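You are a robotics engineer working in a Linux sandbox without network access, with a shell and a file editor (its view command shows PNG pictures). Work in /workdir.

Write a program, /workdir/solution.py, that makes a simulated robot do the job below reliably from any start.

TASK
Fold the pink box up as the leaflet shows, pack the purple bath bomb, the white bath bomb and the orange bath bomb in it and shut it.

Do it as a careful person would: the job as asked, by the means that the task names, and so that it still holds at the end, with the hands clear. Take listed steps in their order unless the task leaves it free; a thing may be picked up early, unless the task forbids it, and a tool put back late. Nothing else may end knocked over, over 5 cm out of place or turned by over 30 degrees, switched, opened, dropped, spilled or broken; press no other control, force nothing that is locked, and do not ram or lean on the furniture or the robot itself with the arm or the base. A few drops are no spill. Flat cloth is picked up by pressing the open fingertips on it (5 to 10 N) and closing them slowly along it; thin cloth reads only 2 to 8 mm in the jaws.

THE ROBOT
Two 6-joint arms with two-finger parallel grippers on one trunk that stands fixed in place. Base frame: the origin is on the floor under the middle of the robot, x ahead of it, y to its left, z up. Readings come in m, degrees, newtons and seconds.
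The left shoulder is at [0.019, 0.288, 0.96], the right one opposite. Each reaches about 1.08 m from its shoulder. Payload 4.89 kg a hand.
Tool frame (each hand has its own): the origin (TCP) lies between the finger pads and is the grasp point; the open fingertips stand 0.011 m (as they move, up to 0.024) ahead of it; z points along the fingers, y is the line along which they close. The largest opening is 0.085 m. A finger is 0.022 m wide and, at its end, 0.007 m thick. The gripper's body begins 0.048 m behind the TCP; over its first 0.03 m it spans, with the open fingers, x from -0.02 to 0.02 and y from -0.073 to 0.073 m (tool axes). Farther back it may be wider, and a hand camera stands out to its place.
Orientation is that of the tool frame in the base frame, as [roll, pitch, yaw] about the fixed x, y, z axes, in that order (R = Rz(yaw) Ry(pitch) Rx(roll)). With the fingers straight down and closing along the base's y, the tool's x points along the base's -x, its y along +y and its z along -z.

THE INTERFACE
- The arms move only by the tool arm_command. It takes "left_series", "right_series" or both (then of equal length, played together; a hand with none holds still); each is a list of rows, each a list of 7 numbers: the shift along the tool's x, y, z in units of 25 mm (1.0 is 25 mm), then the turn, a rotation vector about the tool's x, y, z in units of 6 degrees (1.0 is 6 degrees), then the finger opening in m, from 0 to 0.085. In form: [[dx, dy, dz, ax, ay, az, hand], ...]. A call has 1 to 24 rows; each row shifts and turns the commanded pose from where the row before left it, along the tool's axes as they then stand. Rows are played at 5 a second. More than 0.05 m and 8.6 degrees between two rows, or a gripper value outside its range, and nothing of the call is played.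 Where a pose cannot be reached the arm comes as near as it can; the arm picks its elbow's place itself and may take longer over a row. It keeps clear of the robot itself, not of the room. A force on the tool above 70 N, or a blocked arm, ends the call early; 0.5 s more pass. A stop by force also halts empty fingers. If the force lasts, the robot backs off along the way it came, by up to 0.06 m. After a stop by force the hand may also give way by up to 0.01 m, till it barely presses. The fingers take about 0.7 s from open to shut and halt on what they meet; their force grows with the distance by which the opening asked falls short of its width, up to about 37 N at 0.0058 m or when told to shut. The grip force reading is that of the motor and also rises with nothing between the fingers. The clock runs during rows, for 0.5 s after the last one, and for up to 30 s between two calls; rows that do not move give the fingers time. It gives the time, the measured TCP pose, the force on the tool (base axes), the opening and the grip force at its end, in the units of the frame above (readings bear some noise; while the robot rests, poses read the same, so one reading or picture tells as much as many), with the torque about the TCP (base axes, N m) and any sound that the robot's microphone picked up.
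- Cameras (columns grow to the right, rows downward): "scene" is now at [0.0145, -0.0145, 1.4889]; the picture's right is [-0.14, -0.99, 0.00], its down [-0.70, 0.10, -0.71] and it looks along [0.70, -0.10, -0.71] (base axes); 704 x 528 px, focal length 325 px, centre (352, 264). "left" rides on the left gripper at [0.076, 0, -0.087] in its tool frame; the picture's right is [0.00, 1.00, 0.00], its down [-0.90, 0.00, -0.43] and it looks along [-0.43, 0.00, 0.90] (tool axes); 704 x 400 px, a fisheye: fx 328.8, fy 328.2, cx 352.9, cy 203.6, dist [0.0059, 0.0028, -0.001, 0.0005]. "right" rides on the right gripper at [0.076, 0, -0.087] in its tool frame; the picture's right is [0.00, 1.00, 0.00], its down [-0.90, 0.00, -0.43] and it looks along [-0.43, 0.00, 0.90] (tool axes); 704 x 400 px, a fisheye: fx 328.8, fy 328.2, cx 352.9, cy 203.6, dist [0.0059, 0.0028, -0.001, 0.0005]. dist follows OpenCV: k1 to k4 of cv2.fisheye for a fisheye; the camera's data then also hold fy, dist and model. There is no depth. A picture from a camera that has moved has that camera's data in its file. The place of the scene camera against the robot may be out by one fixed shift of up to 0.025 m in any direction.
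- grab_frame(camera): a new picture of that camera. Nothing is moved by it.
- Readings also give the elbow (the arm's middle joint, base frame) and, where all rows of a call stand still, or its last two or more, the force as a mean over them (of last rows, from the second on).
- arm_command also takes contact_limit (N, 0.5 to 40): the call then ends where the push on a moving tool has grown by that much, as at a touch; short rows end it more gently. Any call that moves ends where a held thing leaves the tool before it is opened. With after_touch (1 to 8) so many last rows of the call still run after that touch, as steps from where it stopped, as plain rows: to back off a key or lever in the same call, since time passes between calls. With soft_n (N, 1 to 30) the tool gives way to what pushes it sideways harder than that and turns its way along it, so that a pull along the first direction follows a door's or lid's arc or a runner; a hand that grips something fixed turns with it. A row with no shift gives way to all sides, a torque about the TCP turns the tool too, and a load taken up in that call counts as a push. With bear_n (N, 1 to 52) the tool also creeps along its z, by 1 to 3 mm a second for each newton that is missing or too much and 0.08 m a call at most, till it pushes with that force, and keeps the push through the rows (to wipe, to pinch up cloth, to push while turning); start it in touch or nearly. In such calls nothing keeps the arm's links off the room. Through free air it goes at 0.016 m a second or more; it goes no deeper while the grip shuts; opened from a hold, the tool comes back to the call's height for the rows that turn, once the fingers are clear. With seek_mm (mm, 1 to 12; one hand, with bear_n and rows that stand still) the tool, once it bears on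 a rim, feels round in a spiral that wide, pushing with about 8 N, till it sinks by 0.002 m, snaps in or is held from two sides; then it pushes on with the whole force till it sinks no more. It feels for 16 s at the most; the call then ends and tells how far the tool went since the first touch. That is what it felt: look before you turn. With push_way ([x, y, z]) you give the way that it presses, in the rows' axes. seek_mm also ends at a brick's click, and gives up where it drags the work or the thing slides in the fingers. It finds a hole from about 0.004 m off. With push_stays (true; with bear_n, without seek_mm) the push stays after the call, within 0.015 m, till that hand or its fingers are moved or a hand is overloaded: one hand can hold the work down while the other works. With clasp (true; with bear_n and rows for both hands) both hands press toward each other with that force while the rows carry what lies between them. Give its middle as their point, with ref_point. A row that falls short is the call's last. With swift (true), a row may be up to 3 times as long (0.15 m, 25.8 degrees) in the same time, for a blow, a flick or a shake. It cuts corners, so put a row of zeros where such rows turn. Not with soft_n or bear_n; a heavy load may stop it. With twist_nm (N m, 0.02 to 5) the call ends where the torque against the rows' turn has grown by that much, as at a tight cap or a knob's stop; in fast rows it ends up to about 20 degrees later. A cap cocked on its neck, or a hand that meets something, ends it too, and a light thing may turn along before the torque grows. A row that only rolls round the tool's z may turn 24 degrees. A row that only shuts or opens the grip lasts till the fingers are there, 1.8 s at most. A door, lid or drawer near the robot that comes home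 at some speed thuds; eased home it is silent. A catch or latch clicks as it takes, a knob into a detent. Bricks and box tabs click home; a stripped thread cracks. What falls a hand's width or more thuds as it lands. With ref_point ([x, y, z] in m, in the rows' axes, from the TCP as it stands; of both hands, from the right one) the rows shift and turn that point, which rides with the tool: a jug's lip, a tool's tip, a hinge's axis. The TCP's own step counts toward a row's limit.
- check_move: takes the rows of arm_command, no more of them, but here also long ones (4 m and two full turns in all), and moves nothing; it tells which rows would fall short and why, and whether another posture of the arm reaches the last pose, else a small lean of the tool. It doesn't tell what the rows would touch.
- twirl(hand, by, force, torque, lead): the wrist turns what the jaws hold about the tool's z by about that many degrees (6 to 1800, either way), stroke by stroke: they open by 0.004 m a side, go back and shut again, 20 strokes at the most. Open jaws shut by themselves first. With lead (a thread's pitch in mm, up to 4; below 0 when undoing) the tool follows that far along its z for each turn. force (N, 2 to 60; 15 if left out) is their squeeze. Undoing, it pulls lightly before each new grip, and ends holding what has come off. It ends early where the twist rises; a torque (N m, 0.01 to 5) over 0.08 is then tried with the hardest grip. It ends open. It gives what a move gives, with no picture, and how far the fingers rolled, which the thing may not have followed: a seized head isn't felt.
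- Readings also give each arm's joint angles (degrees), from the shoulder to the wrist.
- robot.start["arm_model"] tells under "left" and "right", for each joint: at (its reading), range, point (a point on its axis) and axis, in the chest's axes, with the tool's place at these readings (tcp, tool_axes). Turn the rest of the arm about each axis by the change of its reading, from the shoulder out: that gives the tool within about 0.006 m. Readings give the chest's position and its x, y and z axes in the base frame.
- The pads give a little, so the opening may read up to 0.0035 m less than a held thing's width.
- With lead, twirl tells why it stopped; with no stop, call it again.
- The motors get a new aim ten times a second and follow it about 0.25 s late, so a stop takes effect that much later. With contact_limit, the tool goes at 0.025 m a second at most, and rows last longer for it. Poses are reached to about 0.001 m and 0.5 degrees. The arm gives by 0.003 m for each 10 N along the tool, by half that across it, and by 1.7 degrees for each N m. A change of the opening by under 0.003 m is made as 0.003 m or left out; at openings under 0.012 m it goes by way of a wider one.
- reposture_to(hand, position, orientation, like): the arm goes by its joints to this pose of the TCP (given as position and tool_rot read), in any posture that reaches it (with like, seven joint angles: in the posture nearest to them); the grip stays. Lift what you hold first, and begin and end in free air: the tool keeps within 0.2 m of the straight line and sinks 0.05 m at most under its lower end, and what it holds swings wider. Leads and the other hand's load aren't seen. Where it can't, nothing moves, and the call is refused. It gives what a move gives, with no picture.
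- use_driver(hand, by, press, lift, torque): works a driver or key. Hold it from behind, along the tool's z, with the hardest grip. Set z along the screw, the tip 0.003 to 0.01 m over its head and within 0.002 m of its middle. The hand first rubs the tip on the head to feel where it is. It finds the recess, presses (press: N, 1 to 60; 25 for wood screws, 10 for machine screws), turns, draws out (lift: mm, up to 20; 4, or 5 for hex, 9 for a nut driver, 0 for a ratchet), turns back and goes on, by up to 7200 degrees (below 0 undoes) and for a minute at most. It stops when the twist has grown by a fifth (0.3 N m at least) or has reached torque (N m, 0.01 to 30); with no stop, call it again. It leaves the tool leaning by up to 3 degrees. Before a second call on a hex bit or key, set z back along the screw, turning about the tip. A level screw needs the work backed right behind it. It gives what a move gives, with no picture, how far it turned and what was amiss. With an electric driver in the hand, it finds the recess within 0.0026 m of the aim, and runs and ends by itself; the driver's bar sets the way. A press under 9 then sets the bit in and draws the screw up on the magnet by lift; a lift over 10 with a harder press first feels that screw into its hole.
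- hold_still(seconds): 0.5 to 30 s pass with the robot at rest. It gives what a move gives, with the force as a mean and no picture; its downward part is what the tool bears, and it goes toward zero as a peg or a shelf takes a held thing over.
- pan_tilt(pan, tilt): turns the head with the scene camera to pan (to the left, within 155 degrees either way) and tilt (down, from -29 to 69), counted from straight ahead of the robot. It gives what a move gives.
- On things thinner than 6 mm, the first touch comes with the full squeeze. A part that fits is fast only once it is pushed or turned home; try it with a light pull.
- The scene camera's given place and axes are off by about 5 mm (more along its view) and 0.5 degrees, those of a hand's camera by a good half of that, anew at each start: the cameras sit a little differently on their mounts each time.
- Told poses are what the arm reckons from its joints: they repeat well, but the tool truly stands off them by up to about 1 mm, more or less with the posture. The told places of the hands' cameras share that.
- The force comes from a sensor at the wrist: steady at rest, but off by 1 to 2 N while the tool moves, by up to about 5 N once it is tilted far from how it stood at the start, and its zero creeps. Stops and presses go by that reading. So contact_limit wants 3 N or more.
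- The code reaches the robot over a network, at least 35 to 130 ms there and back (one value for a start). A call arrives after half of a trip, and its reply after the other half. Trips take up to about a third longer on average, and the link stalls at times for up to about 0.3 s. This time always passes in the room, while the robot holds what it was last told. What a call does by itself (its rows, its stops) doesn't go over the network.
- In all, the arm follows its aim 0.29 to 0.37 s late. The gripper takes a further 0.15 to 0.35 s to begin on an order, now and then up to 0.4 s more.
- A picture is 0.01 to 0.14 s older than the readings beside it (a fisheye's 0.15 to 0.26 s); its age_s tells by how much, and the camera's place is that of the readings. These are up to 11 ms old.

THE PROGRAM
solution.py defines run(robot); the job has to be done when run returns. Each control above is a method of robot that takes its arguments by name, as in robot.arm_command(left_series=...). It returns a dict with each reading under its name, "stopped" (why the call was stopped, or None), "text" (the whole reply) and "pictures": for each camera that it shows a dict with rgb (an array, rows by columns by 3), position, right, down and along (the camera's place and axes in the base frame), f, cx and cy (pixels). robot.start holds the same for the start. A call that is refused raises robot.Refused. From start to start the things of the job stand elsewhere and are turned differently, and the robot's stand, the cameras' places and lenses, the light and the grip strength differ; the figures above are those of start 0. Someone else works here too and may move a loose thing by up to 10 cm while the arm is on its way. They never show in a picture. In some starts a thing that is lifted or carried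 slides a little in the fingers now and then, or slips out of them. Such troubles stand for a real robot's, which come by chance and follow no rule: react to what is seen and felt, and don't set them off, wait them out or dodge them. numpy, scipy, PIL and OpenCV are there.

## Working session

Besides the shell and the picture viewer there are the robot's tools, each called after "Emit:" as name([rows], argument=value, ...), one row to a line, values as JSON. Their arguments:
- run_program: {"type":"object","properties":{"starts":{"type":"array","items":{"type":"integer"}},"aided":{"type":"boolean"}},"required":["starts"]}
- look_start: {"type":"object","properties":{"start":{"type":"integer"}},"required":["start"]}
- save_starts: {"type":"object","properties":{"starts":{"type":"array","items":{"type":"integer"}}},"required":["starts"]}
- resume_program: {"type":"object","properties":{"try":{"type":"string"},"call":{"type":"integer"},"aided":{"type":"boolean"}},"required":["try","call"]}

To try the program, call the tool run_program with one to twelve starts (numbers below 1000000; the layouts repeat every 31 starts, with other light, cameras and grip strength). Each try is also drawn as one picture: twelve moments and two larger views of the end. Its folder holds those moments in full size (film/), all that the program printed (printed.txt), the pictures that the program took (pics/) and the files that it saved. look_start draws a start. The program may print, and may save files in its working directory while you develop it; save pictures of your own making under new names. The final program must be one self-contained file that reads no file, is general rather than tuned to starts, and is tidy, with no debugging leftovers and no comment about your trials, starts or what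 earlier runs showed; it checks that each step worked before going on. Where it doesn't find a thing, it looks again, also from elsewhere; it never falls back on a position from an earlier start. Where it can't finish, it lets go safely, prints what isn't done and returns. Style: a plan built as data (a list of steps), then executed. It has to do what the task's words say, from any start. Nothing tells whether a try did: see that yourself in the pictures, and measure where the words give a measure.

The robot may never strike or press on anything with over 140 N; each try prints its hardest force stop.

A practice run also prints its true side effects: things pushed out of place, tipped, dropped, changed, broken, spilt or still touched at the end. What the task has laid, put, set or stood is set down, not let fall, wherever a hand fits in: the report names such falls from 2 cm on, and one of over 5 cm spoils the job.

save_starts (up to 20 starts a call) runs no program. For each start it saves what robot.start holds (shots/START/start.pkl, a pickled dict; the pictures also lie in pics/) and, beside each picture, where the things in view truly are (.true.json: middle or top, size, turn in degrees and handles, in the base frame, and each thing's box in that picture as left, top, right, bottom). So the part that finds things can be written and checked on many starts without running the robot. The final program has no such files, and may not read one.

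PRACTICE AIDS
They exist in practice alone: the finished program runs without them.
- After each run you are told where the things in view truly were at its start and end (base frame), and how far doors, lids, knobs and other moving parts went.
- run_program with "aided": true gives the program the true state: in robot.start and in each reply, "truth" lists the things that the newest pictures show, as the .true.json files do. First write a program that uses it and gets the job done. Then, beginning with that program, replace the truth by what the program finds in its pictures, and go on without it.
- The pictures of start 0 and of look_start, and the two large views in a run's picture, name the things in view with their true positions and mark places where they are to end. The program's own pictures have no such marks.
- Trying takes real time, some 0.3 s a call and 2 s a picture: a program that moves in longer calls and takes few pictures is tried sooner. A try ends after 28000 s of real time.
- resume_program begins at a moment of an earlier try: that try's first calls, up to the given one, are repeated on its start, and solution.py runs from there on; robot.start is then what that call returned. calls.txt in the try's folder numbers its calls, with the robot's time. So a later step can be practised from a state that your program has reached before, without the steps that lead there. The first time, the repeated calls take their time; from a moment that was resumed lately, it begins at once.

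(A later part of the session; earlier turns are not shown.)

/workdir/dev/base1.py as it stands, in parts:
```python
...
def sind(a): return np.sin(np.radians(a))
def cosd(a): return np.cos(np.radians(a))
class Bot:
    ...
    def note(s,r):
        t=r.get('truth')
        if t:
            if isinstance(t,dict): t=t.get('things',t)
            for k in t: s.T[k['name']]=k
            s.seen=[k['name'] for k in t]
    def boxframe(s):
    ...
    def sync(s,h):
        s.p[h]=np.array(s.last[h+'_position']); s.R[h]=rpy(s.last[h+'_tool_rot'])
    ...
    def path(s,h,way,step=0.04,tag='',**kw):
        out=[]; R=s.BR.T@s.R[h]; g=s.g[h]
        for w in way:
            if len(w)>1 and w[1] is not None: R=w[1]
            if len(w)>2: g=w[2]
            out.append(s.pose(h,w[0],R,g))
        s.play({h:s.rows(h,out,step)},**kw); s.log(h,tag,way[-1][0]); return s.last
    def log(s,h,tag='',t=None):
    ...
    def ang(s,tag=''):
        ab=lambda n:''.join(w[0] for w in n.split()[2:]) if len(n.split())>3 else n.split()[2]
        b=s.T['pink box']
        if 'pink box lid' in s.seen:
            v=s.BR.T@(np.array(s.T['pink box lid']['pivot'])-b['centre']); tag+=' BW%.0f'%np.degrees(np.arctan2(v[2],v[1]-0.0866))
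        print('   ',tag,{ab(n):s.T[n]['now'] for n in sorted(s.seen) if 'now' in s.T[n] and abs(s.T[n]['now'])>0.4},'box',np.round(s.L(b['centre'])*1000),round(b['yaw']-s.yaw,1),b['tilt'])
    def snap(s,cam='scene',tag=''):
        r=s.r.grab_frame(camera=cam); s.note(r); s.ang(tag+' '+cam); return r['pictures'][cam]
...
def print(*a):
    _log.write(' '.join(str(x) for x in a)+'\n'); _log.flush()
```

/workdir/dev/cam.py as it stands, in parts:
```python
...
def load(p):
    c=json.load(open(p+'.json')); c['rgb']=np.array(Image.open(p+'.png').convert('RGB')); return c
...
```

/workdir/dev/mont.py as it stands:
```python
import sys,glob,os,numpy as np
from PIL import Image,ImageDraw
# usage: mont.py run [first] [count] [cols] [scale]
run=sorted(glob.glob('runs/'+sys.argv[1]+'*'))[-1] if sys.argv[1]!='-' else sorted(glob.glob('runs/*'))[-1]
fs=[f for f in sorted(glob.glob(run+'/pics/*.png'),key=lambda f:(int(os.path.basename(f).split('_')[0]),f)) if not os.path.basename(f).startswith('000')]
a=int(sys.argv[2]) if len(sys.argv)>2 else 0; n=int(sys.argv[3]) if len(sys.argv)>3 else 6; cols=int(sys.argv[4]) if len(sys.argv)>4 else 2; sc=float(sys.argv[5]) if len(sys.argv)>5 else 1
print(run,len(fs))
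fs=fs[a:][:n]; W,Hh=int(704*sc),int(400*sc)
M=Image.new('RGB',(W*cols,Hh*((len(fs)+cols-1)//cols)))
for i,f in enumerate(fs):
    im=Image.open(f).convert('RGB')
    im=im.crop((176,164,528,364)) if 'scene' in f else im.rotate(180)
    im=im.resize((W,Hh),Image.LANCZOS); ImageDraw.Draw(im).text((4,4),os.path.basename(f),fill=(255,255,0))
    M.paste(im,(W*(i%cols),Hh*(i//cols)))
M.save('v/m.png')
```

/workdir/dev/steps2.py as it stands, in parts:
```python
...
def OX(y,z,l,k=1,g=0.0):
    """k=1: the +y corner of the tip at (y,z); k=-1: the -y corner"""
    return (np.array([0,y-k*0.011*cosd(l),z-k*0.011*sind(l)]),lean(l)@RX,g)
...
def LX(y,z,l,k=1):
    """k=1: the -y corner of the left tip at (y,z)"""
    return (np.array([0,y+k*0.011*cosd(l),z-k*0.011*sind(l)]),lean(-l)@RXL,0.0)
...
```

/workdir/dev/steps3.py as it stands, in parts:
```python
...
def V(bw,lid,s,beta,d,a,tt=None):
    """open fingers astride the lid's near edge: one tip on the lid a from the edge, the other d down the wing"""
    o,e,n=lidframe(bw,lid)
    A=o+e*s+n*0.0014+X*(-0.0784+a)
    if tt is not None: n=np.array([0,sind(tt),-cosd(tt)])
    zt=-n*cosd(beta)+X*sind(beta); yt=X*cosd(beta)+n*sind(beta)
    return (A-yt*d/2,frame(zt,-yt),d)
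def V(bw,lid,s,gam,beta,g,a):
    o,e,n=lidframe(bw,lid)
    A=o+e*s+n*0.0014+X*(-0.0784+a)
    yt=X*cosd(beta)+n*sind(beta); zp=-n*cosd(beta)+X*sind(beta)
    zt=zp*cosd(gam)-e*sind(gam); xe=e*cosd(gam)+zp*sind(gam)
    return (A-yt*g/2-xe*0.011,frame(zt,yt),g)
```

```bash
cd /workdir; ./lg2 230; tail -1 $(ls -d runs/* | tail -1)/calls.txt;  python3 dev/mont.py - 0 6 2 0.8
```

```text
345s l tip[-47.2 324.9 36.3] err[0.2 -0. 1.] F[-0.2 -2. 0.4] g0.0 
346s l tip[-47.8 290.4 7.9] err[-0.4 0.4 -0.4] F[-0.6 0.6 0.5] g0.0  BW3 {bw:2.6 llw:47.2 ls:88.7 lid:12.5 lf:97.7 rlw:89.9} box [0. -0. 1.] -0.2 0
351s up l tip[-47.9 77.9 168.2] err[-0.5 0. 0.] F[-0.4 -2.9 1.4] g0.0  BW68 {lbe:88.1 llw:47.2 ls:88.8 lid:38.8 lf:97.7 rlw:89.9} box [0. -0. 3.] -0.2 1
353s open l tip[-70.4 78.4 168.8] err[-0.5 0.5 0.7] F[0.2 -2.6 1.6] g45.6  BW70 {lbe:88.1 llw:47.2 ls:88.8 lid:34.5 lf:97.7 rlw:89.9} box [0. -0. 2.] -0.2 1
354s (75 33 0.131 27 15 0.045) l tip[-71. 63.4 166.5] err[-0.6 0.7 0.4] F[-0.3 -2.4 0.] g45.6  BW74 {lbe:88.2 llw:47.2 ls:88.8 lid:34.3 lf:97.7 rlw:89.9} box [0. -0. 3.] -0.2 1
356s (78 33 0.132 24 30 0.045) l tip[-70.2 48.4 162.9] err[-1.1 0.4 -0.2] F[-1.8 -2.2 0.1] g45.6  BW80 {lbe:88.7 llw:54.4 ls:88.8 lid:34.2 lf:97.7 rlw:89.9} box [0. -0. 3.] -0.2 1
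357s (80 33 0.133 22 40 0.045) l tip[-69.4 38.8 161.6] err[-2.2 0.4 0.7] F[-3.5 -0.9 -2.] g46.0  BW83 {lbe:89.0 llw:64.0 ls:88.8 lid:33.3 lf:97.7 rlw:89.9} box [0. -0. 3.] -0.2 1
358s (83 33 0.134 19 50 0.045) l tip[-67.8 26.6 157.6] err[-3.2 0.1 0.3] F[-4.7 0.4 -2.] g46.4  BW90 {lbe:89.4 llw:76.6 ls:88.8 lid:31.6 lf:97.7 rlw:89.9} box [1. -0. 4.] -0.2 2
359s (88 34 0.135 13 50 0.045) l tip[-66.9 11.4 150.3] err[-3.1 1. -0.] F[-3.7 0.1 -2.5] g46.0  BW93 {lbe:90.0 llw:77.1 ls:88.8 lid:35.5 lf:97.7 rlw:89.9} box [1. 1. 5.] -0.2 2
361s (90 40 0.135 5 50 0.045) l tip[-67.2 -3.5 139.] err[-4.6 1.3 1.3] F[-6.3 0.9 -0.1] g48.4  BW94 {lbe:90.1 llw:77.3 ls:88.8 lid:40.4 lf:97.7 rlw:89.9} box [2. 1. 5.] -0.2 3
363s (90 50 0.135 0 50 0.045) l tip[-65.8 -13.3 132.7] err[-4. 5.3 12.7] F[-8.5 11.8 18.3] g54.4 dR2.0 BW95 {lbe:95.1 llw:76.7 ls:88.5 lid:40.8 lf:97.7 rlw:89.9} box [3. -0. 7.] -0.2 4
365s (90 62 0.135 0 50 0.045) l tip[-68.5 -20. 124.] err[-6.7 10.3 27.3] F[-2.5 9.5 16.6] g60.4 stopped in row 2 (left hand):the held thing left the tool; the comman BW93 {lbe:104.0 llw:75.8 ls:88.5 lid:40.5 lf:97.7 rlw:89.9} box 
366s (90 62 0.135 0 30 0.055) l tip[-68.8 -22.7 123.] err[2.4 6. 23.1] F[0.1 -0.5 -1.3] g55.6 stopped in row 3 (left hand):the held thing left the tool; the comman BW92 {lbe:102.6 llw:67.5 ls:88.4 lid:40.1 lf:97.7 rlw:89.9} box [4
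368s (90 62 0.135 0 0 0.055) l tip[-74.3 -22.7 112.6] err[0.6 -0.5 0.6] F[0.2 -1.4 3.7] g55.2  BW92 {lbe:95.4 llw:35.7 ls:88.4 lid:54.2 lf:97.7 rlw:89.9} box [6. -22. 1.] 5.8 0 scene BW92 {fw:89.6 iw:101.6 lbe:95.3 lfe:90.0 llw:35
371s shut l tip[-47.4 -26.3 104.7] err[-0. -0.2 0.5] F[-1.3 -1.3 2.9] g0.0  BW90 {bw:90.6 lbe:92.8 llw:27.4 ls:88.5 lid:59.0 lf:97.7 rlw:89.9} box [7. -24. 1.] 6.8 0
372s l tip[-46.9 -32.1 91.8] err[0.5 -0.6 1.7] F[1.4 -0.7 3.6] g0.0  BW92 {bw:90.6 lbe:92.5 llw:17.5 ls:88.5 lid:66.8 lf:106.4 rlw:89.9} box [6. -23. 1.] 6.8 0
376s off r tip[4.5 -217.7 116.] err[4.5 -7. 18.9] F[0.3 -0.5 0.1] g0.0 dR1.5 BW90 {bw:90.5 lbe:90.0 llw:16.6 ls:88.5 lid:67.6 lf:98.1 rlw:89.9} box [6. -23. 1.] 6.8 0
377s 82 l tip[-47.6 -36.6 72.2] err[-0.2 -0.6 1.] F[0. 0.4 2.9] g0.0  BW90 {bw:90.5 lbe:90.0 llw:3.2 ls:88.7 lid:78.5 lf:98.0 rlw:89.9} box [6. -24. 1.] 6.8 0
378s 88 l tip[-47.1 -37.7 59.5] err[0.3 -0.4 1.3] F[0.6 0.8 3.1] g0.0  BW92 {bw:90.5 lbe:89.9 llw:-10.6 ls:88.9 lid:86.0 lf:97.9 rlw:89.9} box [6. -24. 1.] 6.8 0
379s 92 l tip[-47. -37.7 53.7] err[0.4 -0.4 4.1] F[-1.8 3.9 16.6] g0.0  BW92 {bw:90.5 lbe:90.0 llw:-18.1 ls:89.1 lid:89.5 lf:97.8 rlw:89.9} box [6. -24. 1.] 6.8 0
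380s 94 l tip[-46.8 -38. 53.9] err[0.6 -0.8 8.7] F[-5.1 5.6 23.9] g0.0  BW92 {bw:90.5 lbe:90.1 llw:-18.4 ls:89.1 lid:89.5 lf:97.8 rlw:89.9} box [6. -24. 1.] 6.8 0
391s held l tip[-46.6 -38.5 53.9] F[-3. 3.5 20.4] g0.0  BW92 {bw:90.5 lbe:90.0 llw:-18.5 ls:89.1 lid:89.5 lf:97.8 rlw:89.9} box [6. -24. 1.] 6.8 0
393s l tip[-48.2 -38. 65.9] err[-0.8 -1.2 1.2] F[-0.5 0.7 0.5] g0.0  BW92 {bw:90.2 lbe:89.8 llw:-6.3 ls:89.1 lid:82.6 lf:97.8 rlw:89.9} box [5. -23. 1.] 6.8 0
395s l tip[-47.9 9.2 152.1] err[-0.5 -1.2 0.8] F[-0.1 -2.2 1.2] g0.0  right BW69 {bw:68.5 lbe:88.3 llw:-3.3 ls:89.1 lid:57.0 lf:97.8 rlw:89.9} box [5. -24. 1.] 6.8 0 scene BW69 {bw:68.4 fw:89.6 iw:101.6 lbe:88.3 lfe:89.6 llw:-3.3 
426s held l tip[-47.8 9.2 152.2] F[-0.3 -2.5 0.9] g0.0  BW69 {bw:68.4 lbe:88.3 llw:-3.3 ls:89.1 lid:57.0 lf:97.8 rlw:89.8} box [5. -24. 1.] 6.8 0
168 425.5 s hold_still
runs/039_start1 4
```

```bash
cd /workdir; cat >> dev/steps3.py <<'E'
def VW(bw,lid,s,gam,w,a=0.031,r=0.033):
    dx=(-0.0784+a)-(-0.077-r*cosd(w)-0.0014*sind(w)); dn=0.0014-(-r*sind(w)+0.0014*cosd(w))
    return V(bw,lid,s,gam,np.degrees(np.arctan2(dn,dx)),float(np.hypot(dx,dn)),a)
E
./mk dev/base1.py dev/steps1.py dev/steps2.py dev/steps3.py <<'E'
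def run(robot):
    b=Bot(robot); b.boxframe(); h='left'; b.g['right']=0.0; b.g['left']=0.0
    b.p['right']=b.p['right']-[0,0,0.0138]
    a=0.031; dx=X*(-0.0784+a)
    sh=lambda w:(w[0]+dx,)+w[1:]
    b.path(h,[sh(LX(0.315,0.04,25))]); b.sync(h)
    b.path(h,[sh(LX(0.315,0.013,25)),sh(LX(0.28,0.013,25))]); b.ang()
    b.path(h,[V(bw,lid,s,135-bw-lid,0,0.0,a) for bw,lid,s in [(5,12,.125),(15,16,.118),(30,20,.12),(45,25,.123),(60,30,.126),(72,33,.13),(76,33,.13)]],step=0.015,tag='up'); b.ang()
    b.path(h,[V(76,33,.13,26,0,g,a) for g in (.01,.02,.03,.04,.05,.06,.063,.063)],tag='open'); b.ang()
    for k in [(76,33,.13,26,40),(76,33,.13,26,55),(77,33,.13,25,70),(78,33,.131,24,85),(79,33,.132,23,100),(80,33,.132,22,108),(84,34,.134,17,108),(86,42,.135,7,108),(88,50,.135,0,108),(88,62,.135,0,108),(88,62,.135,0,85),(88,62,.135,0,60)]:
        b.path(h,[VW(*k)],step=0.015,tag=str(k)); b.ang()
    b.path(h,[V(88,63,.135,0,-8,.06,a)]); b.snap()
    b.path(h,[V(88,64,.135,0,-8,g,a) for g in (.055,.04,.03,.02,.01,0,0)],tag='shut'); b.ang()
    b.path(h,[V(88,73,.135,0,0,0,a)]); b.ang()
    b.path('right',[OX(-0.083,0.07,15),OX(-0.2,0.1,15)],step=0.01,tag='off'); b.ang()
    for k in (82,88,92,94):
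        b.path(h,[V(90,k,.135,0,0,0,a)],step=0.015,tag=str(k)); b.ang()
    b.last=b.r.hold_still(seconds=10); b.note(b.last); b.log(h,'held'); b.ang()
    b.path(h,[V(90,85,.135,0,0,0,a)]); b.ang()
    b.path(h,[V(90,40,.135,20,0,0,a)]); b.snap('right'); b.snap()
    b.last=b.r.hold_still(seconds=30); b.note(b.last); b.log(h,'held'); b.ang()
E
```

```text
(no output)
```

Emit:
resume_program(try="038_start1", call=140, aided=true)

```text
start 1: the program ran to its end; ended at 433 s after 31 calls; force stops 0; side effects: none; picture: runs/040_start1/film.png
truly, at the start (base frame, m): pink box middle [0.752, -0.011, 0.741], turned 1.0 degrees; purple bath bomb middle [0.678, -0.289, 0.75], turned 148.0 degrees; pink box inside top [0.752, -0.009, 0.743], turned 1.0 degrees; white bath bomb middle [0.838, -0.285, 0.751], turned -41.0 degrees; orange bath bomb middle [0.955, -0.172, 0.75], turned 141.0 degrees; pink box left back ear middle [0.643, 0.099, 0.741], turned to 0.0 degrees (shut 90.0, open 0.0); pink box left side middle [0.645, -0.013, 0.741], turned to -0.0 degrees (shut 90.0, open 0.0); pink box left lid wing middle [0.652, 0.21, 0.741], turned to 0.0 degrees (shut 90.0, open 0.0); pink box back wall middle [0.75, 0.101, 0.741], turned to -0.0 degrees (shut 90.0, open 0.0); pink box lid middle [0.749, 0.208, 0.741], turned to 0.0 degrees (shut 90.0, open 0.0); pink box left front ear middle [0.647, -0.125, 0.741], turned to -0.0 degrees (shut 90.0, open 0.0); pink box inner wall middle [0.755, -0.181, 0.741], turned to -0.0 degrees (shut 90.0, open 0.0); pink box lid flap middle [0.747, 0.311, 0.741], turned to 0.0 degrees (shut 90.0, open 0.0); pink box wall top middle [0.754, -0.152, 0.741], turned to -0.0 degrees (shut 90.0, open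 0.0); pink box front wall middle [0.754, -0.123, 0.741], turned to -0.0 degrees (shut 90.0, open 0.0); pink box right back ear middle [0.857, 0.102, 0.741], turned to 0.0 degrees (shut 90.0, open 0.0)
truly, at the end (base frame, m): pink box middle [0.75, -0.016, 0.741], turned 1.0 degrees; purple bath bomb middle [0.678, -0.289, 0.75], turned 148.0 degrees; pink box inside top [0.75, -0.014, 0.743], turned 1.0 degrees; white bath bomb middle [0.838, -0.285, 0.751], turned -41.0 degrees; orange bath bomb middle [0.955, -0.172, 0.75], turned 141.0 degrees; pink box lid middle [0.75, -0.012, 0.789], turned to 92.1 degrees (shut 90.0, open 0.0); pink box wall top middle [0.752, -0.1, 0.793], turned to 79.6 degrees (shut 90.0, open 0.0); pink box left lid wing middle [0.672, -0.016, 0.769], turned to 87.9 degrees (shut 90.0, open 0.0); pink box left side middle [0.668, -0.018, 0.767], turned to 89.5 degrees (shut 90.0, open 0.0); pink box front wall middle [0.752, -0.103, 0.767], turned to 89.5 degrees (shut 90.0, open 0.0); pink box inner wall middle [0.752, -0.096, 0.769], turned to 99.5 degrees (shut 90.0, open 0.0); pink box lid flap middle [0.751, -0.089, 0.765], turned to 97.9 degrees (shut 90.0, open 0.0); pink box right lid wing middle [0.827, -0.012, 0.769], turned to 89.9 degrees (shut 90.0, open 0.0); pink box right side middle [0.832, -0.014, 0.767], turned to 89.5 degrees (shut 90.0, open 0.0); leaflet middle [1.096, 0.161, 0.873], turned -77.0 degrees
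truly, parts that move: pink box left back ear turns from 90 (shut) to 0 (open) degrees: 0 at the start, 0 to 0 on the way, 0 at the end; pink box left side turns from 90 (shut) to 0 (open) degrees: -0 at the start, -0 to 89.5 on the way, 89.5 at the end; pink box left lid wing turns from 90 (shut) to 0 (open) degrees: 0 at the start, 0 to 98.3 on the way, 87.9 at the end; pink box back wall turns from 90 (shut) to 0 (open) degrees: -0 at the start, -0 to 90.5 on the way, 90.4 at the end; pink box lid turns from 90 (shut) to 0 (open) degrees: 0 at the start, 0 to 92.1 on the way, 92.1 at the end; pink box left front ear turns from 90 (shut) to 0 (open) degrees: -0 at the start, -0 to -0 on the way, -0 at the end; pink box inner wall turns from 90 (shut) to 0 (open) degrees: -0 at the start, -0 to 99.5 on the way, 99.5 at the end; pink box lid flap turns from 90 (shut) to 0 (open) degrees: 0 at the start, 0 to 98.4 on the way, 97.9 at the end
```

```bash
cd /workdir; ./lg2 230 | tail -n +5; tail -1 $(ls -d runs/* | tail -1)/calls.txt;  python3 dev/mont.py - 0 6 2 0.8
```

```text
354s open l tip[-79.5 66.4 167.4] err[-0.6 0.7 0.8] F[-0. -2.3 1.] g62.8  BW75 {bw:74.7 llw:47.2 ls:88.8 lid:33.7 lf:97.7 rlw:89.9} box [0. -0. 2.] -0.2 1
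355s (76 33 0.13 26 40) l tip[-77.7 56.3 163.7] err[-0.7 1. 0.7] F[0.2 -1.7 0.2] g60.0  BW76 {bw:75.2 llw:47.2 ls:88.8 lid:32.7 lf:97.7 rlw:89.9} box [0. -0. 2.] -0.2 1
357s (76 33 0.13 26 55) l tip[-75. 53.3 162.5] err[-0.4 1.2 0.7] F[-0.3 -1.3 -0.2] g57.6  BW76 {bw:75.6 llw:52.4 ls:88.8 lid:32.2 lf:97.7 rlw:89.9} box [0. -0. 2.] -0.2 0
358s (77 33 0.13 25 70) l tip[-71.8 47.1 161.1] err[-0.5 0.3 0.8] F[-2.1 -0.9 -0.9] g53.2  BW77 {bw:76.9 llw:66.2 ls:88.8 lid:32.1 lf:97.7 rlw:89.9} box [0. -0. 2.] -0.2 0
360s (78 33 0.131 24 85) l tip[-68.6 42.6 160.4] err[-1.1 0.4 0.6] F[-2.7 -0.4 -0.6] g49.2  BW80 {bw:78.6 llw:77.2 ls:88.8 lid:32.0 lf:97.7 rlw:89.9} box [1. -0. 3.] -0.2 1
362s (79 33 0.132 23 100) l tip[-64.9 39.4 160.3] err[-1.4 0.9 0.7] F[-3.5 0.1 -2.] g42.8  BW81 {bw:79.5 llw:91.7 ls:88.8 lid:31.5 lf:97.7 rlw:89.9} box [1. -0. 3.] -0.2 1
364s (80 33 0.132 22 108) l tip[-63.3 37. 159.3] err[-2. 1.1 0.6] F[-3.3 -0.8 -2.6] g39.6  BW81 {bw:80.2 llw:98.0 ls:88.8 lid:31.5 lf:97.7 rlw:89.9} box [2. -0. 3.] -0.2 1
365s (84 34 0.134 17 108) l tip[-62.2 22.9 154.4] err[-1.7 0.9 -0.6] F[-3.9 -0. -2.7] g39.2  BW86 {bw:85.3 llw:98.3 ls:88.8 lid:31.4 lf:97.7 rlw:89.9} box [2. -0. 3.] -0.2 1
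366s (86 42 0.135 7 108) l tip[-60.8 2.7 141.7] err[-1.9 0.3 0.5] F[-3.8 -0.3 -1.4] g39.2  BW92 {bw:90.5 llw:98.1 ls:88.8 lid:35.3 lf:97.7 rlw:89.9} box [2. 1. 3.] -0.2 1
368s (88 50 0.135 0 108) l tip[-59.6 -13.1 125.7] err[-1.9 0.9 1.6] F[-2.6 0.2 -1.8] g39.6  BW92 {bw:90.5 llw:98.2 ls:88.8 lid:45.4 lf:97.7 rlw:89.9} box [2. -0. 4.] -0.2 2
369s (88 62 0.135 0 108) l tip[-59.7 -25.4 101.5] err[-2. 1.2 0.2] F[-2.2 0.8 -1.9] g40.0  BW93 {bw:90.5 llw:97.8 ls:88.8 lid:58.3 lf:97.7 rlw:89.9} box [2. 1. 3.] -0.2 1
371s (88 62 0.135 0 85) l tip[-64.7 -26.4 101.4] err[-0.3 0.4 0.5] F[1.6 -0.7 -0.9] g48.8  BW91 {bw:90.5 llw:86.7 ls:88.8 lid:58.3 lf:97.7 rlw:89.9} box [2. 1. 2.] -0.2 0
373s (88 62 0.135 0 60) l tip[-72.8 -26.2 103.8] err[-1.8 -0.5 0.8] F[0.1 -0.3 -1.4] g56.0  BW92 {bw:90.5 llw:86.7 ls:88.7 lid:58.5 lf:97.7 rlw:89.9} box [2. 1. 2.] -0.2 0
375s l tip[-79. -17.6 118.5] err[-1.9 -0.2 1.1] F[-0.5 -2.1 2.2] g60.4  scene BW91 {bw:90.5 llw:86.7 ls:88.7 lid:60.3 lf:97.7 rlw:89.9} box [2. 1. 2.] -0.2 0
377s shut l tip[-49.1 -20.5 113.1] err[-1.7 -0. 1.2] F[-0.7 -1.3 2.9] g0.0  BW91 {bw:90.5 llw:86.8 ls:88.7 lid:60.9 lf:97.7 rlw:89.9} box [2. 1. 2.] -0.2 0
379s l tip[-49.2 -28.2 94.8] err[-1.8 0.2 0.6] F[-1.1 -1.1 2.2] g0.0  BW91 {bw:90.5 llw:87.1 ls:88.7 lid:69.9 lf:97.7 rlw:89.9} box [2. 1. 1.] -0.2 0
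383s off r tip[-1.4 -209.9 99.1] err[-1.4 0.7 2.] F[-0.1 0.1 0.1] g0.0 dR0.8 BW90 {bw:90.5 llw:87.1 ls:88.7 lid:70.2 lf:97.7 rlw:89.9} box [2. -0. 1.] -0.2 0
384s 82 l tip[-49.1 -36.2 71.2] err[-1.7 -0.2 0.1] F[1.6 1.1 2.2] g0.0  BW91 {bw:90.5 llw:87.5 ls:88.8 lid:81.2 lf:97.7 rlw:89.9} box [1. -2. 1.] -0.2 0
386s 88 l tip[-48.2 -37.5 58.6] err[-0.8 -0.2 0.4] F[0.3 1.3 1.9] g0.0  BW91 {bw:90.5 llw:87.7 ls:89.0 lid:87.1 lf:97.7 rlw:89.9} box [1. -3. 1.] -0.2 0
387s 92 l tip[-48.4 -37.4 50.5] err[-1. -0. 0.9] F[1.2 1.2 2.2] g0.0  BW91 {bw:90.5 llw:87.9 ls:89.3 lid:91.1 lf:97.7 rlw:89.9} box [1. -3. 1.] -0.2 0
388s 94 l tip[-48.7 -37.5 48.6] err[-1.3 -0.3 3.4] F[-1.5 2.2 7.9] g0.0  BW91 {bw:90.5 llw:87.9 ls:89.5 lid:92.0 lf:97.7 rlw:89.9} box [1. -3. 1.] -0.2 0
398s held l tip[-48.6 -37.5 48.5] F[-0.5 1.5 7.8] g0.0  BW91 {bw:90.5 llw:87.9 ls:89.5 lid:92.0 lf:98.4 rlw:89.9} box [1. -3. 1.] -0.2 0
400s l tip[-49.7 -37. 65.3] err[-2.3 -0.2 0.6] F[-0.1 0.8 0.9] g0.0  BW91 {bw:90.4 llw:87.9 ls:89.5 lid:92.1 lf:97.9 rlw:89.9} box [1. -3. 1.] -0.2 0
402s l tip[-48.4 10.5 151.6] err[-1. 0.1 0.3] F[-0.4 -1.7 0.6] g0.0  right BW91 {llw:87.9 ls:89.5 lid:92.1 lf:97.9 rlw:89.9} box [1. -3. 1.] -0.2 0 scene BW91 {fw:89.5 iw:99.5 llw:87.9 ls:89.5 lid:92.1 lf:97.9 rlw:89.9 wt:79.6} bo
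433s held l tip[-48.3 10.4 151.7] F[-0.6 -1.8 0.9] g0.0  BW91 {llw:87.9 ls:89.5 lid:92.1 lf:97.9 rlw:89.9} box [1. -3. 1.] -0.2 0
171 432.8 s hold_still
runs/040_start1 4
```

View /workdir/v/m.png

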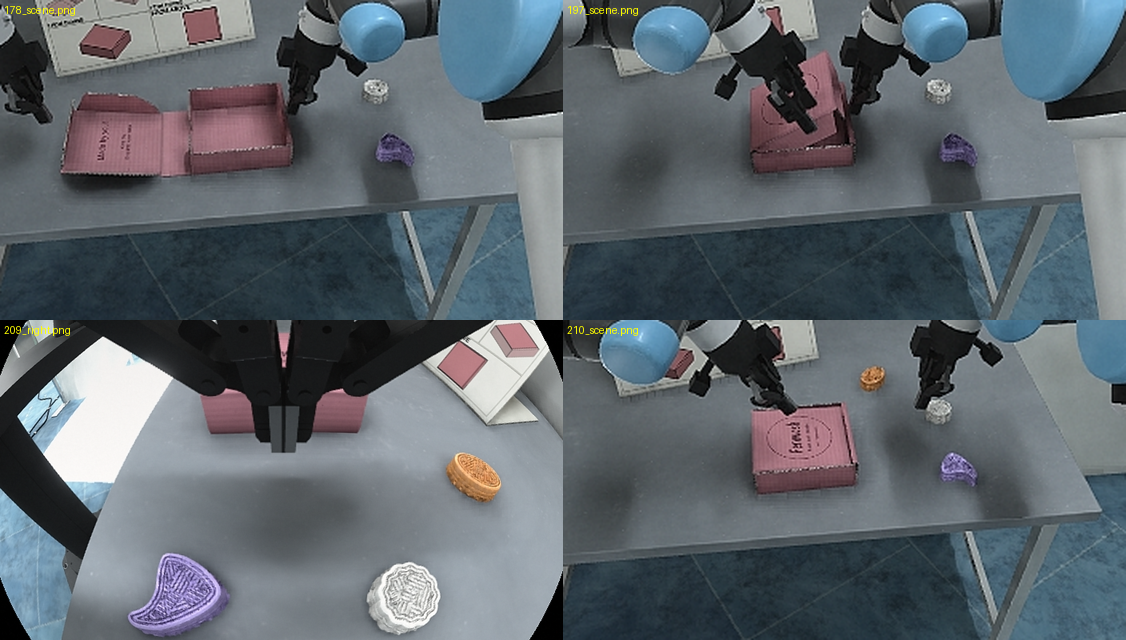

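View /workdir/v/map0.png

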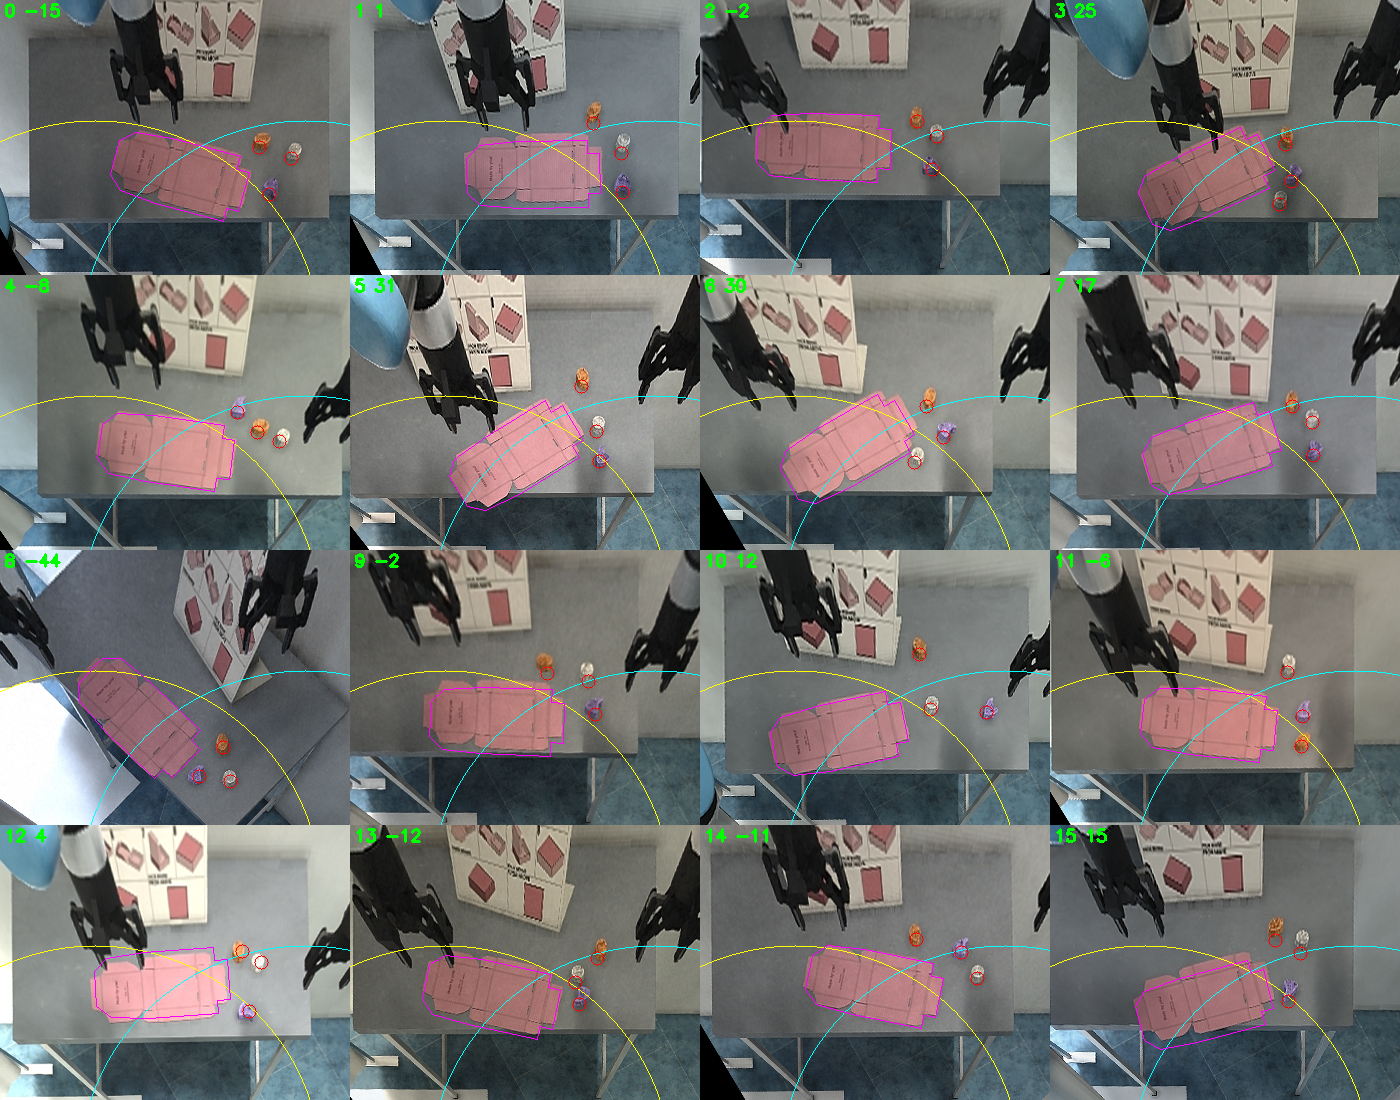

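View /workdir/v/map1.png

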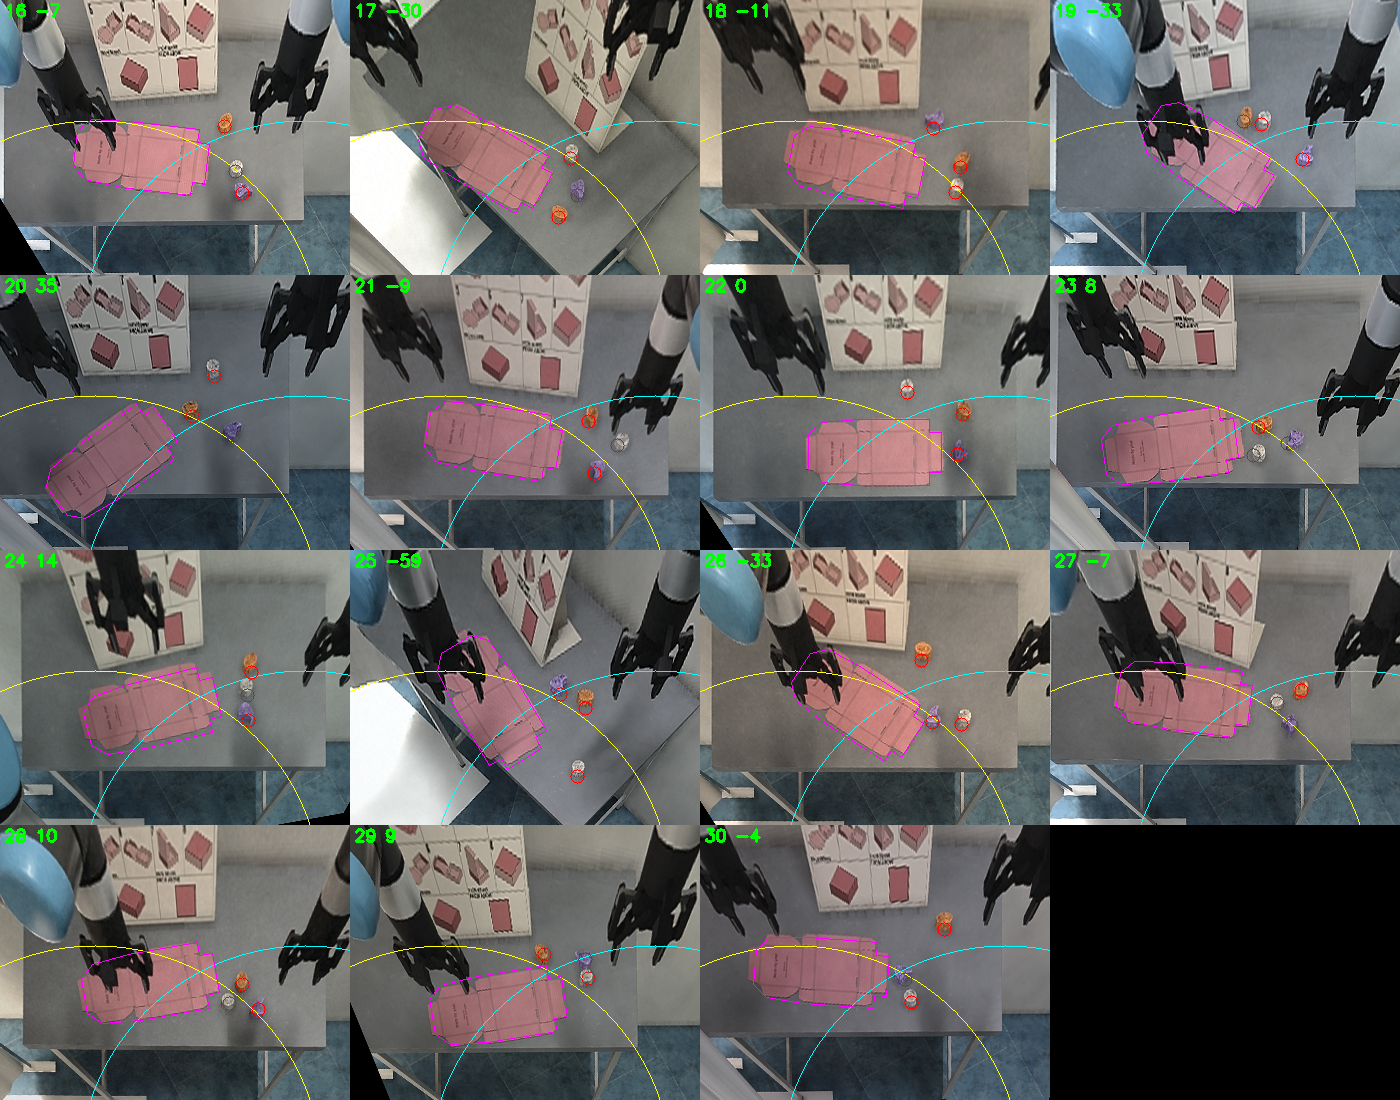

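```bash
cd /workdir; cat dev/maps.py; python3 - <<'E'
import pickle,numpy as np
s=pickle.load(open('shots/0/start.pkl','rb'))
print(s.keys()); print(s['arm_model'])
E
```

```text
import sys,json,glob,numpy as np,cv2
sys.path.insert(0,'dev'); from cam import *
from PIL import Image
res=0.004; xr=(0.35,1.45); yr=(-0.6,0.8)
def px(p): return (int((yr[1]-p[1])/res),int((xr[1]-p[0])/res))
ims=[]
for s in range(31):
    f=glob.glob(f'shots/{s}/pics/*scene.png')[0][:-4]
    c=load(f); t=json.load(open(f+'.true.json')); t=t.get('things',t) if isinstance(t,dict) else t
    T={k['name']:k for k in t}
    im=rectify(c,(0,0),0,0.74,xr,yr,res).copy()
    for sy,col in((1,(255,255,0)),(-1,(0,255,255))):
        cv2.circle(im,px((0.06,0.42*sy)),int(0.91/res),col,1)
    b=T['pink box']; R=boxR(b['yaw'])[:2,:2]
    out=np.array([(-.133,-.14),(-.08,-.14),(-.08,-.19),(.08,-.19),(.08,-.14),(.133,-.14),(.133,.14),(.12,.29),(.07,.343),(-.07,.343),(-.12,.29),(-.133,.14)])@R.T+b['centre'][:2]
    cv2.polylines(im,[np.array([px(p) for p in out])],True,(255,0,255),1)
    for n,k in T.items():
        if 'bomb' in n and 'centre' in k and not n.startswith('goal'): cv2.circle(im,px(k['centre']),7,(255,0,0),1)
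    cv2.putText(im,f"{s} {b['yaw']:.0f}",(4,16),0,0.55,(0,255,0),2)
    ims.append(im)
ims.append(ims[-1]*0)
for k in range(2):
    Image.fromarray(np.vstack([np.hstack(ims[16*k+4*r:16*k+4*r+4]) for r in range(4)])).save(f'v/map{k}.png')
dict_keys(['stopped', 'text', 'time_s', 'left_position', 'left_tool_rot', 'left_contact_force', 'left_moment', 'left_finger_gap', 'left_gripper_force', 'left_joint angles', 'left_elbow', 'right_position', 'right_tool_rot', 'right_contact_force', 'right_moment', 'right_finger_gap', 'right_gripper_force', 'right_joint angles', 'right_elbow', 'chest position', 'chest axes', 'head pan, tilt', 'pictures', 'arm_model'])
{'left': {'at': [17.14, 18.79, 0.0, 85.46, 104.31, 89.83, 17.13], 'range': [[-170.0, 170.0], [-95.0, 112.0], [0.0, 0.0], [2.0, 164.0], [-66.0, 273.0], [-170.0, 170.0], [-175.0, 175.0]], 'point': [[0.06, 0.42, 0.0], [0.0193, 0.2881, 0.0], [0.0193, 0.2881, 0.0], [0.1888, 0.373, 0.4023], [0.5518, 0.261, 0.3058], [0.5144, 0.1397, 0.3058], [0.61, 0.1099, 0.2059]], 'axis': [[0.0, 0.0, -1.0], [0.2946, 0.9556, 0.0], [0.0, 0.0, 0.0], [0.2946, 0.9556, 0.0], [-0.2946, -0.9556, 0.0], [0.9556, -0.2946, 0.0009], [0.0, 0.0031, 1.0]], 'slides': [False, False, False, False, False, False, False], 'tcp': [0.61, 0.1095, 0.0639], 'tool_axes': [[-1.0, 0.0001, 0.0], [0.0001, 1.0, -0.0031], [0.0, -0.0031, -1.0]]}, 'right': {'at': [-14.48, -0.93, 0.0, 104.29, 103.36, 90.01, -14.5], 'range': [[-170.0, 170.0], [-95.0, 112.0], [0.0, 0.0], [2.0, 164.0], [-66.0, 273.0], [-170.0, 170.0], [-175.0, 175.0]], 'point': [[0.06, -0.42, 0.0], [0.0945, -0.2864, 0.0], [0.0945, -0.2864, 0.0], [0.0551, -0.4115, 0.4249], [0.4243, -0.5069, 0.3344], [0.4561, -0.3839, 0.3344], [0.5529, -0.4089, 0.2344]], 'axis': [[0.0, 0.0, 1.0], [0.2501, 0.9682, 0.0], [0.0, 0.0, 0.0], [0.2501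, 0.9682, 0.0], [-0.2501, -0.9682, 0.0], [-0.9682, 0.2501, 0.0], [0.0, -0.0001, -1.0]], 'slides': [False, False, False, False, False, False, False], 'tcp': [0.5529, -0.4089, 0.0924], 'tool_axes': [[-1.0, -0.0004, 0.0], [-0.0004, 1.0, -0.0001], [0.0, -0.0001, -1.0]]}}
```

```bash
cd /workdir; python3 - <<'E'
import glob,json
from PIL import Image
S=set()
for s in range(31):
    t=json.load(open(glob.glob(f'shots/{s}/pics/*scene*.true.json')[0]))['things']
    S.add(tuple((k['name'],tuple(k['size'])) for k in t if 'size' in k and ('bomb' in k['name'] or k['name']=='pink box')).__repr__())
print(len(S)); print(list(S)[:3])
fs=sorted(glob.glob('runs/024*/pics/*[tT].png'))+sorted(glob.glob('runs/038*/pics/*left.png'))
print(fs)
fs=[f for f in fs if '/000' not in f][-6:]
M=Image.new('RGB',(1408,1200))
for i,f in enumerate(fs): M.paste(Image.open(f),(704*(i%2),400*(i//2)))
M.save('v/m.png')
E
```

```text
1
["(('pink box', (0.163, 0.173, 0.003)), ('purple bath bomb', (0.054, 0.066, 0.021)), ('white bath bomb', (0.049, 0.049, 0.022)), ('orange bath bomb', (0.063, 0.043, 0.021)))"]
['runs/024_start1/pics/000_left.png', 'runs/024_start1/pics/000_right.png', 'runs/024_start1/pics/057_left.png', 'runs/024_start1/pics/061_right.png', 'runs/024_start1/pics/083_right.png', 'runs/024_start1/pics/097_right.png', 'runs/038_start1/pics/120_left.png', 'runs/038_start1/pics/124_left.png', 'runs/038_start1/pics/163_left.png']
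```

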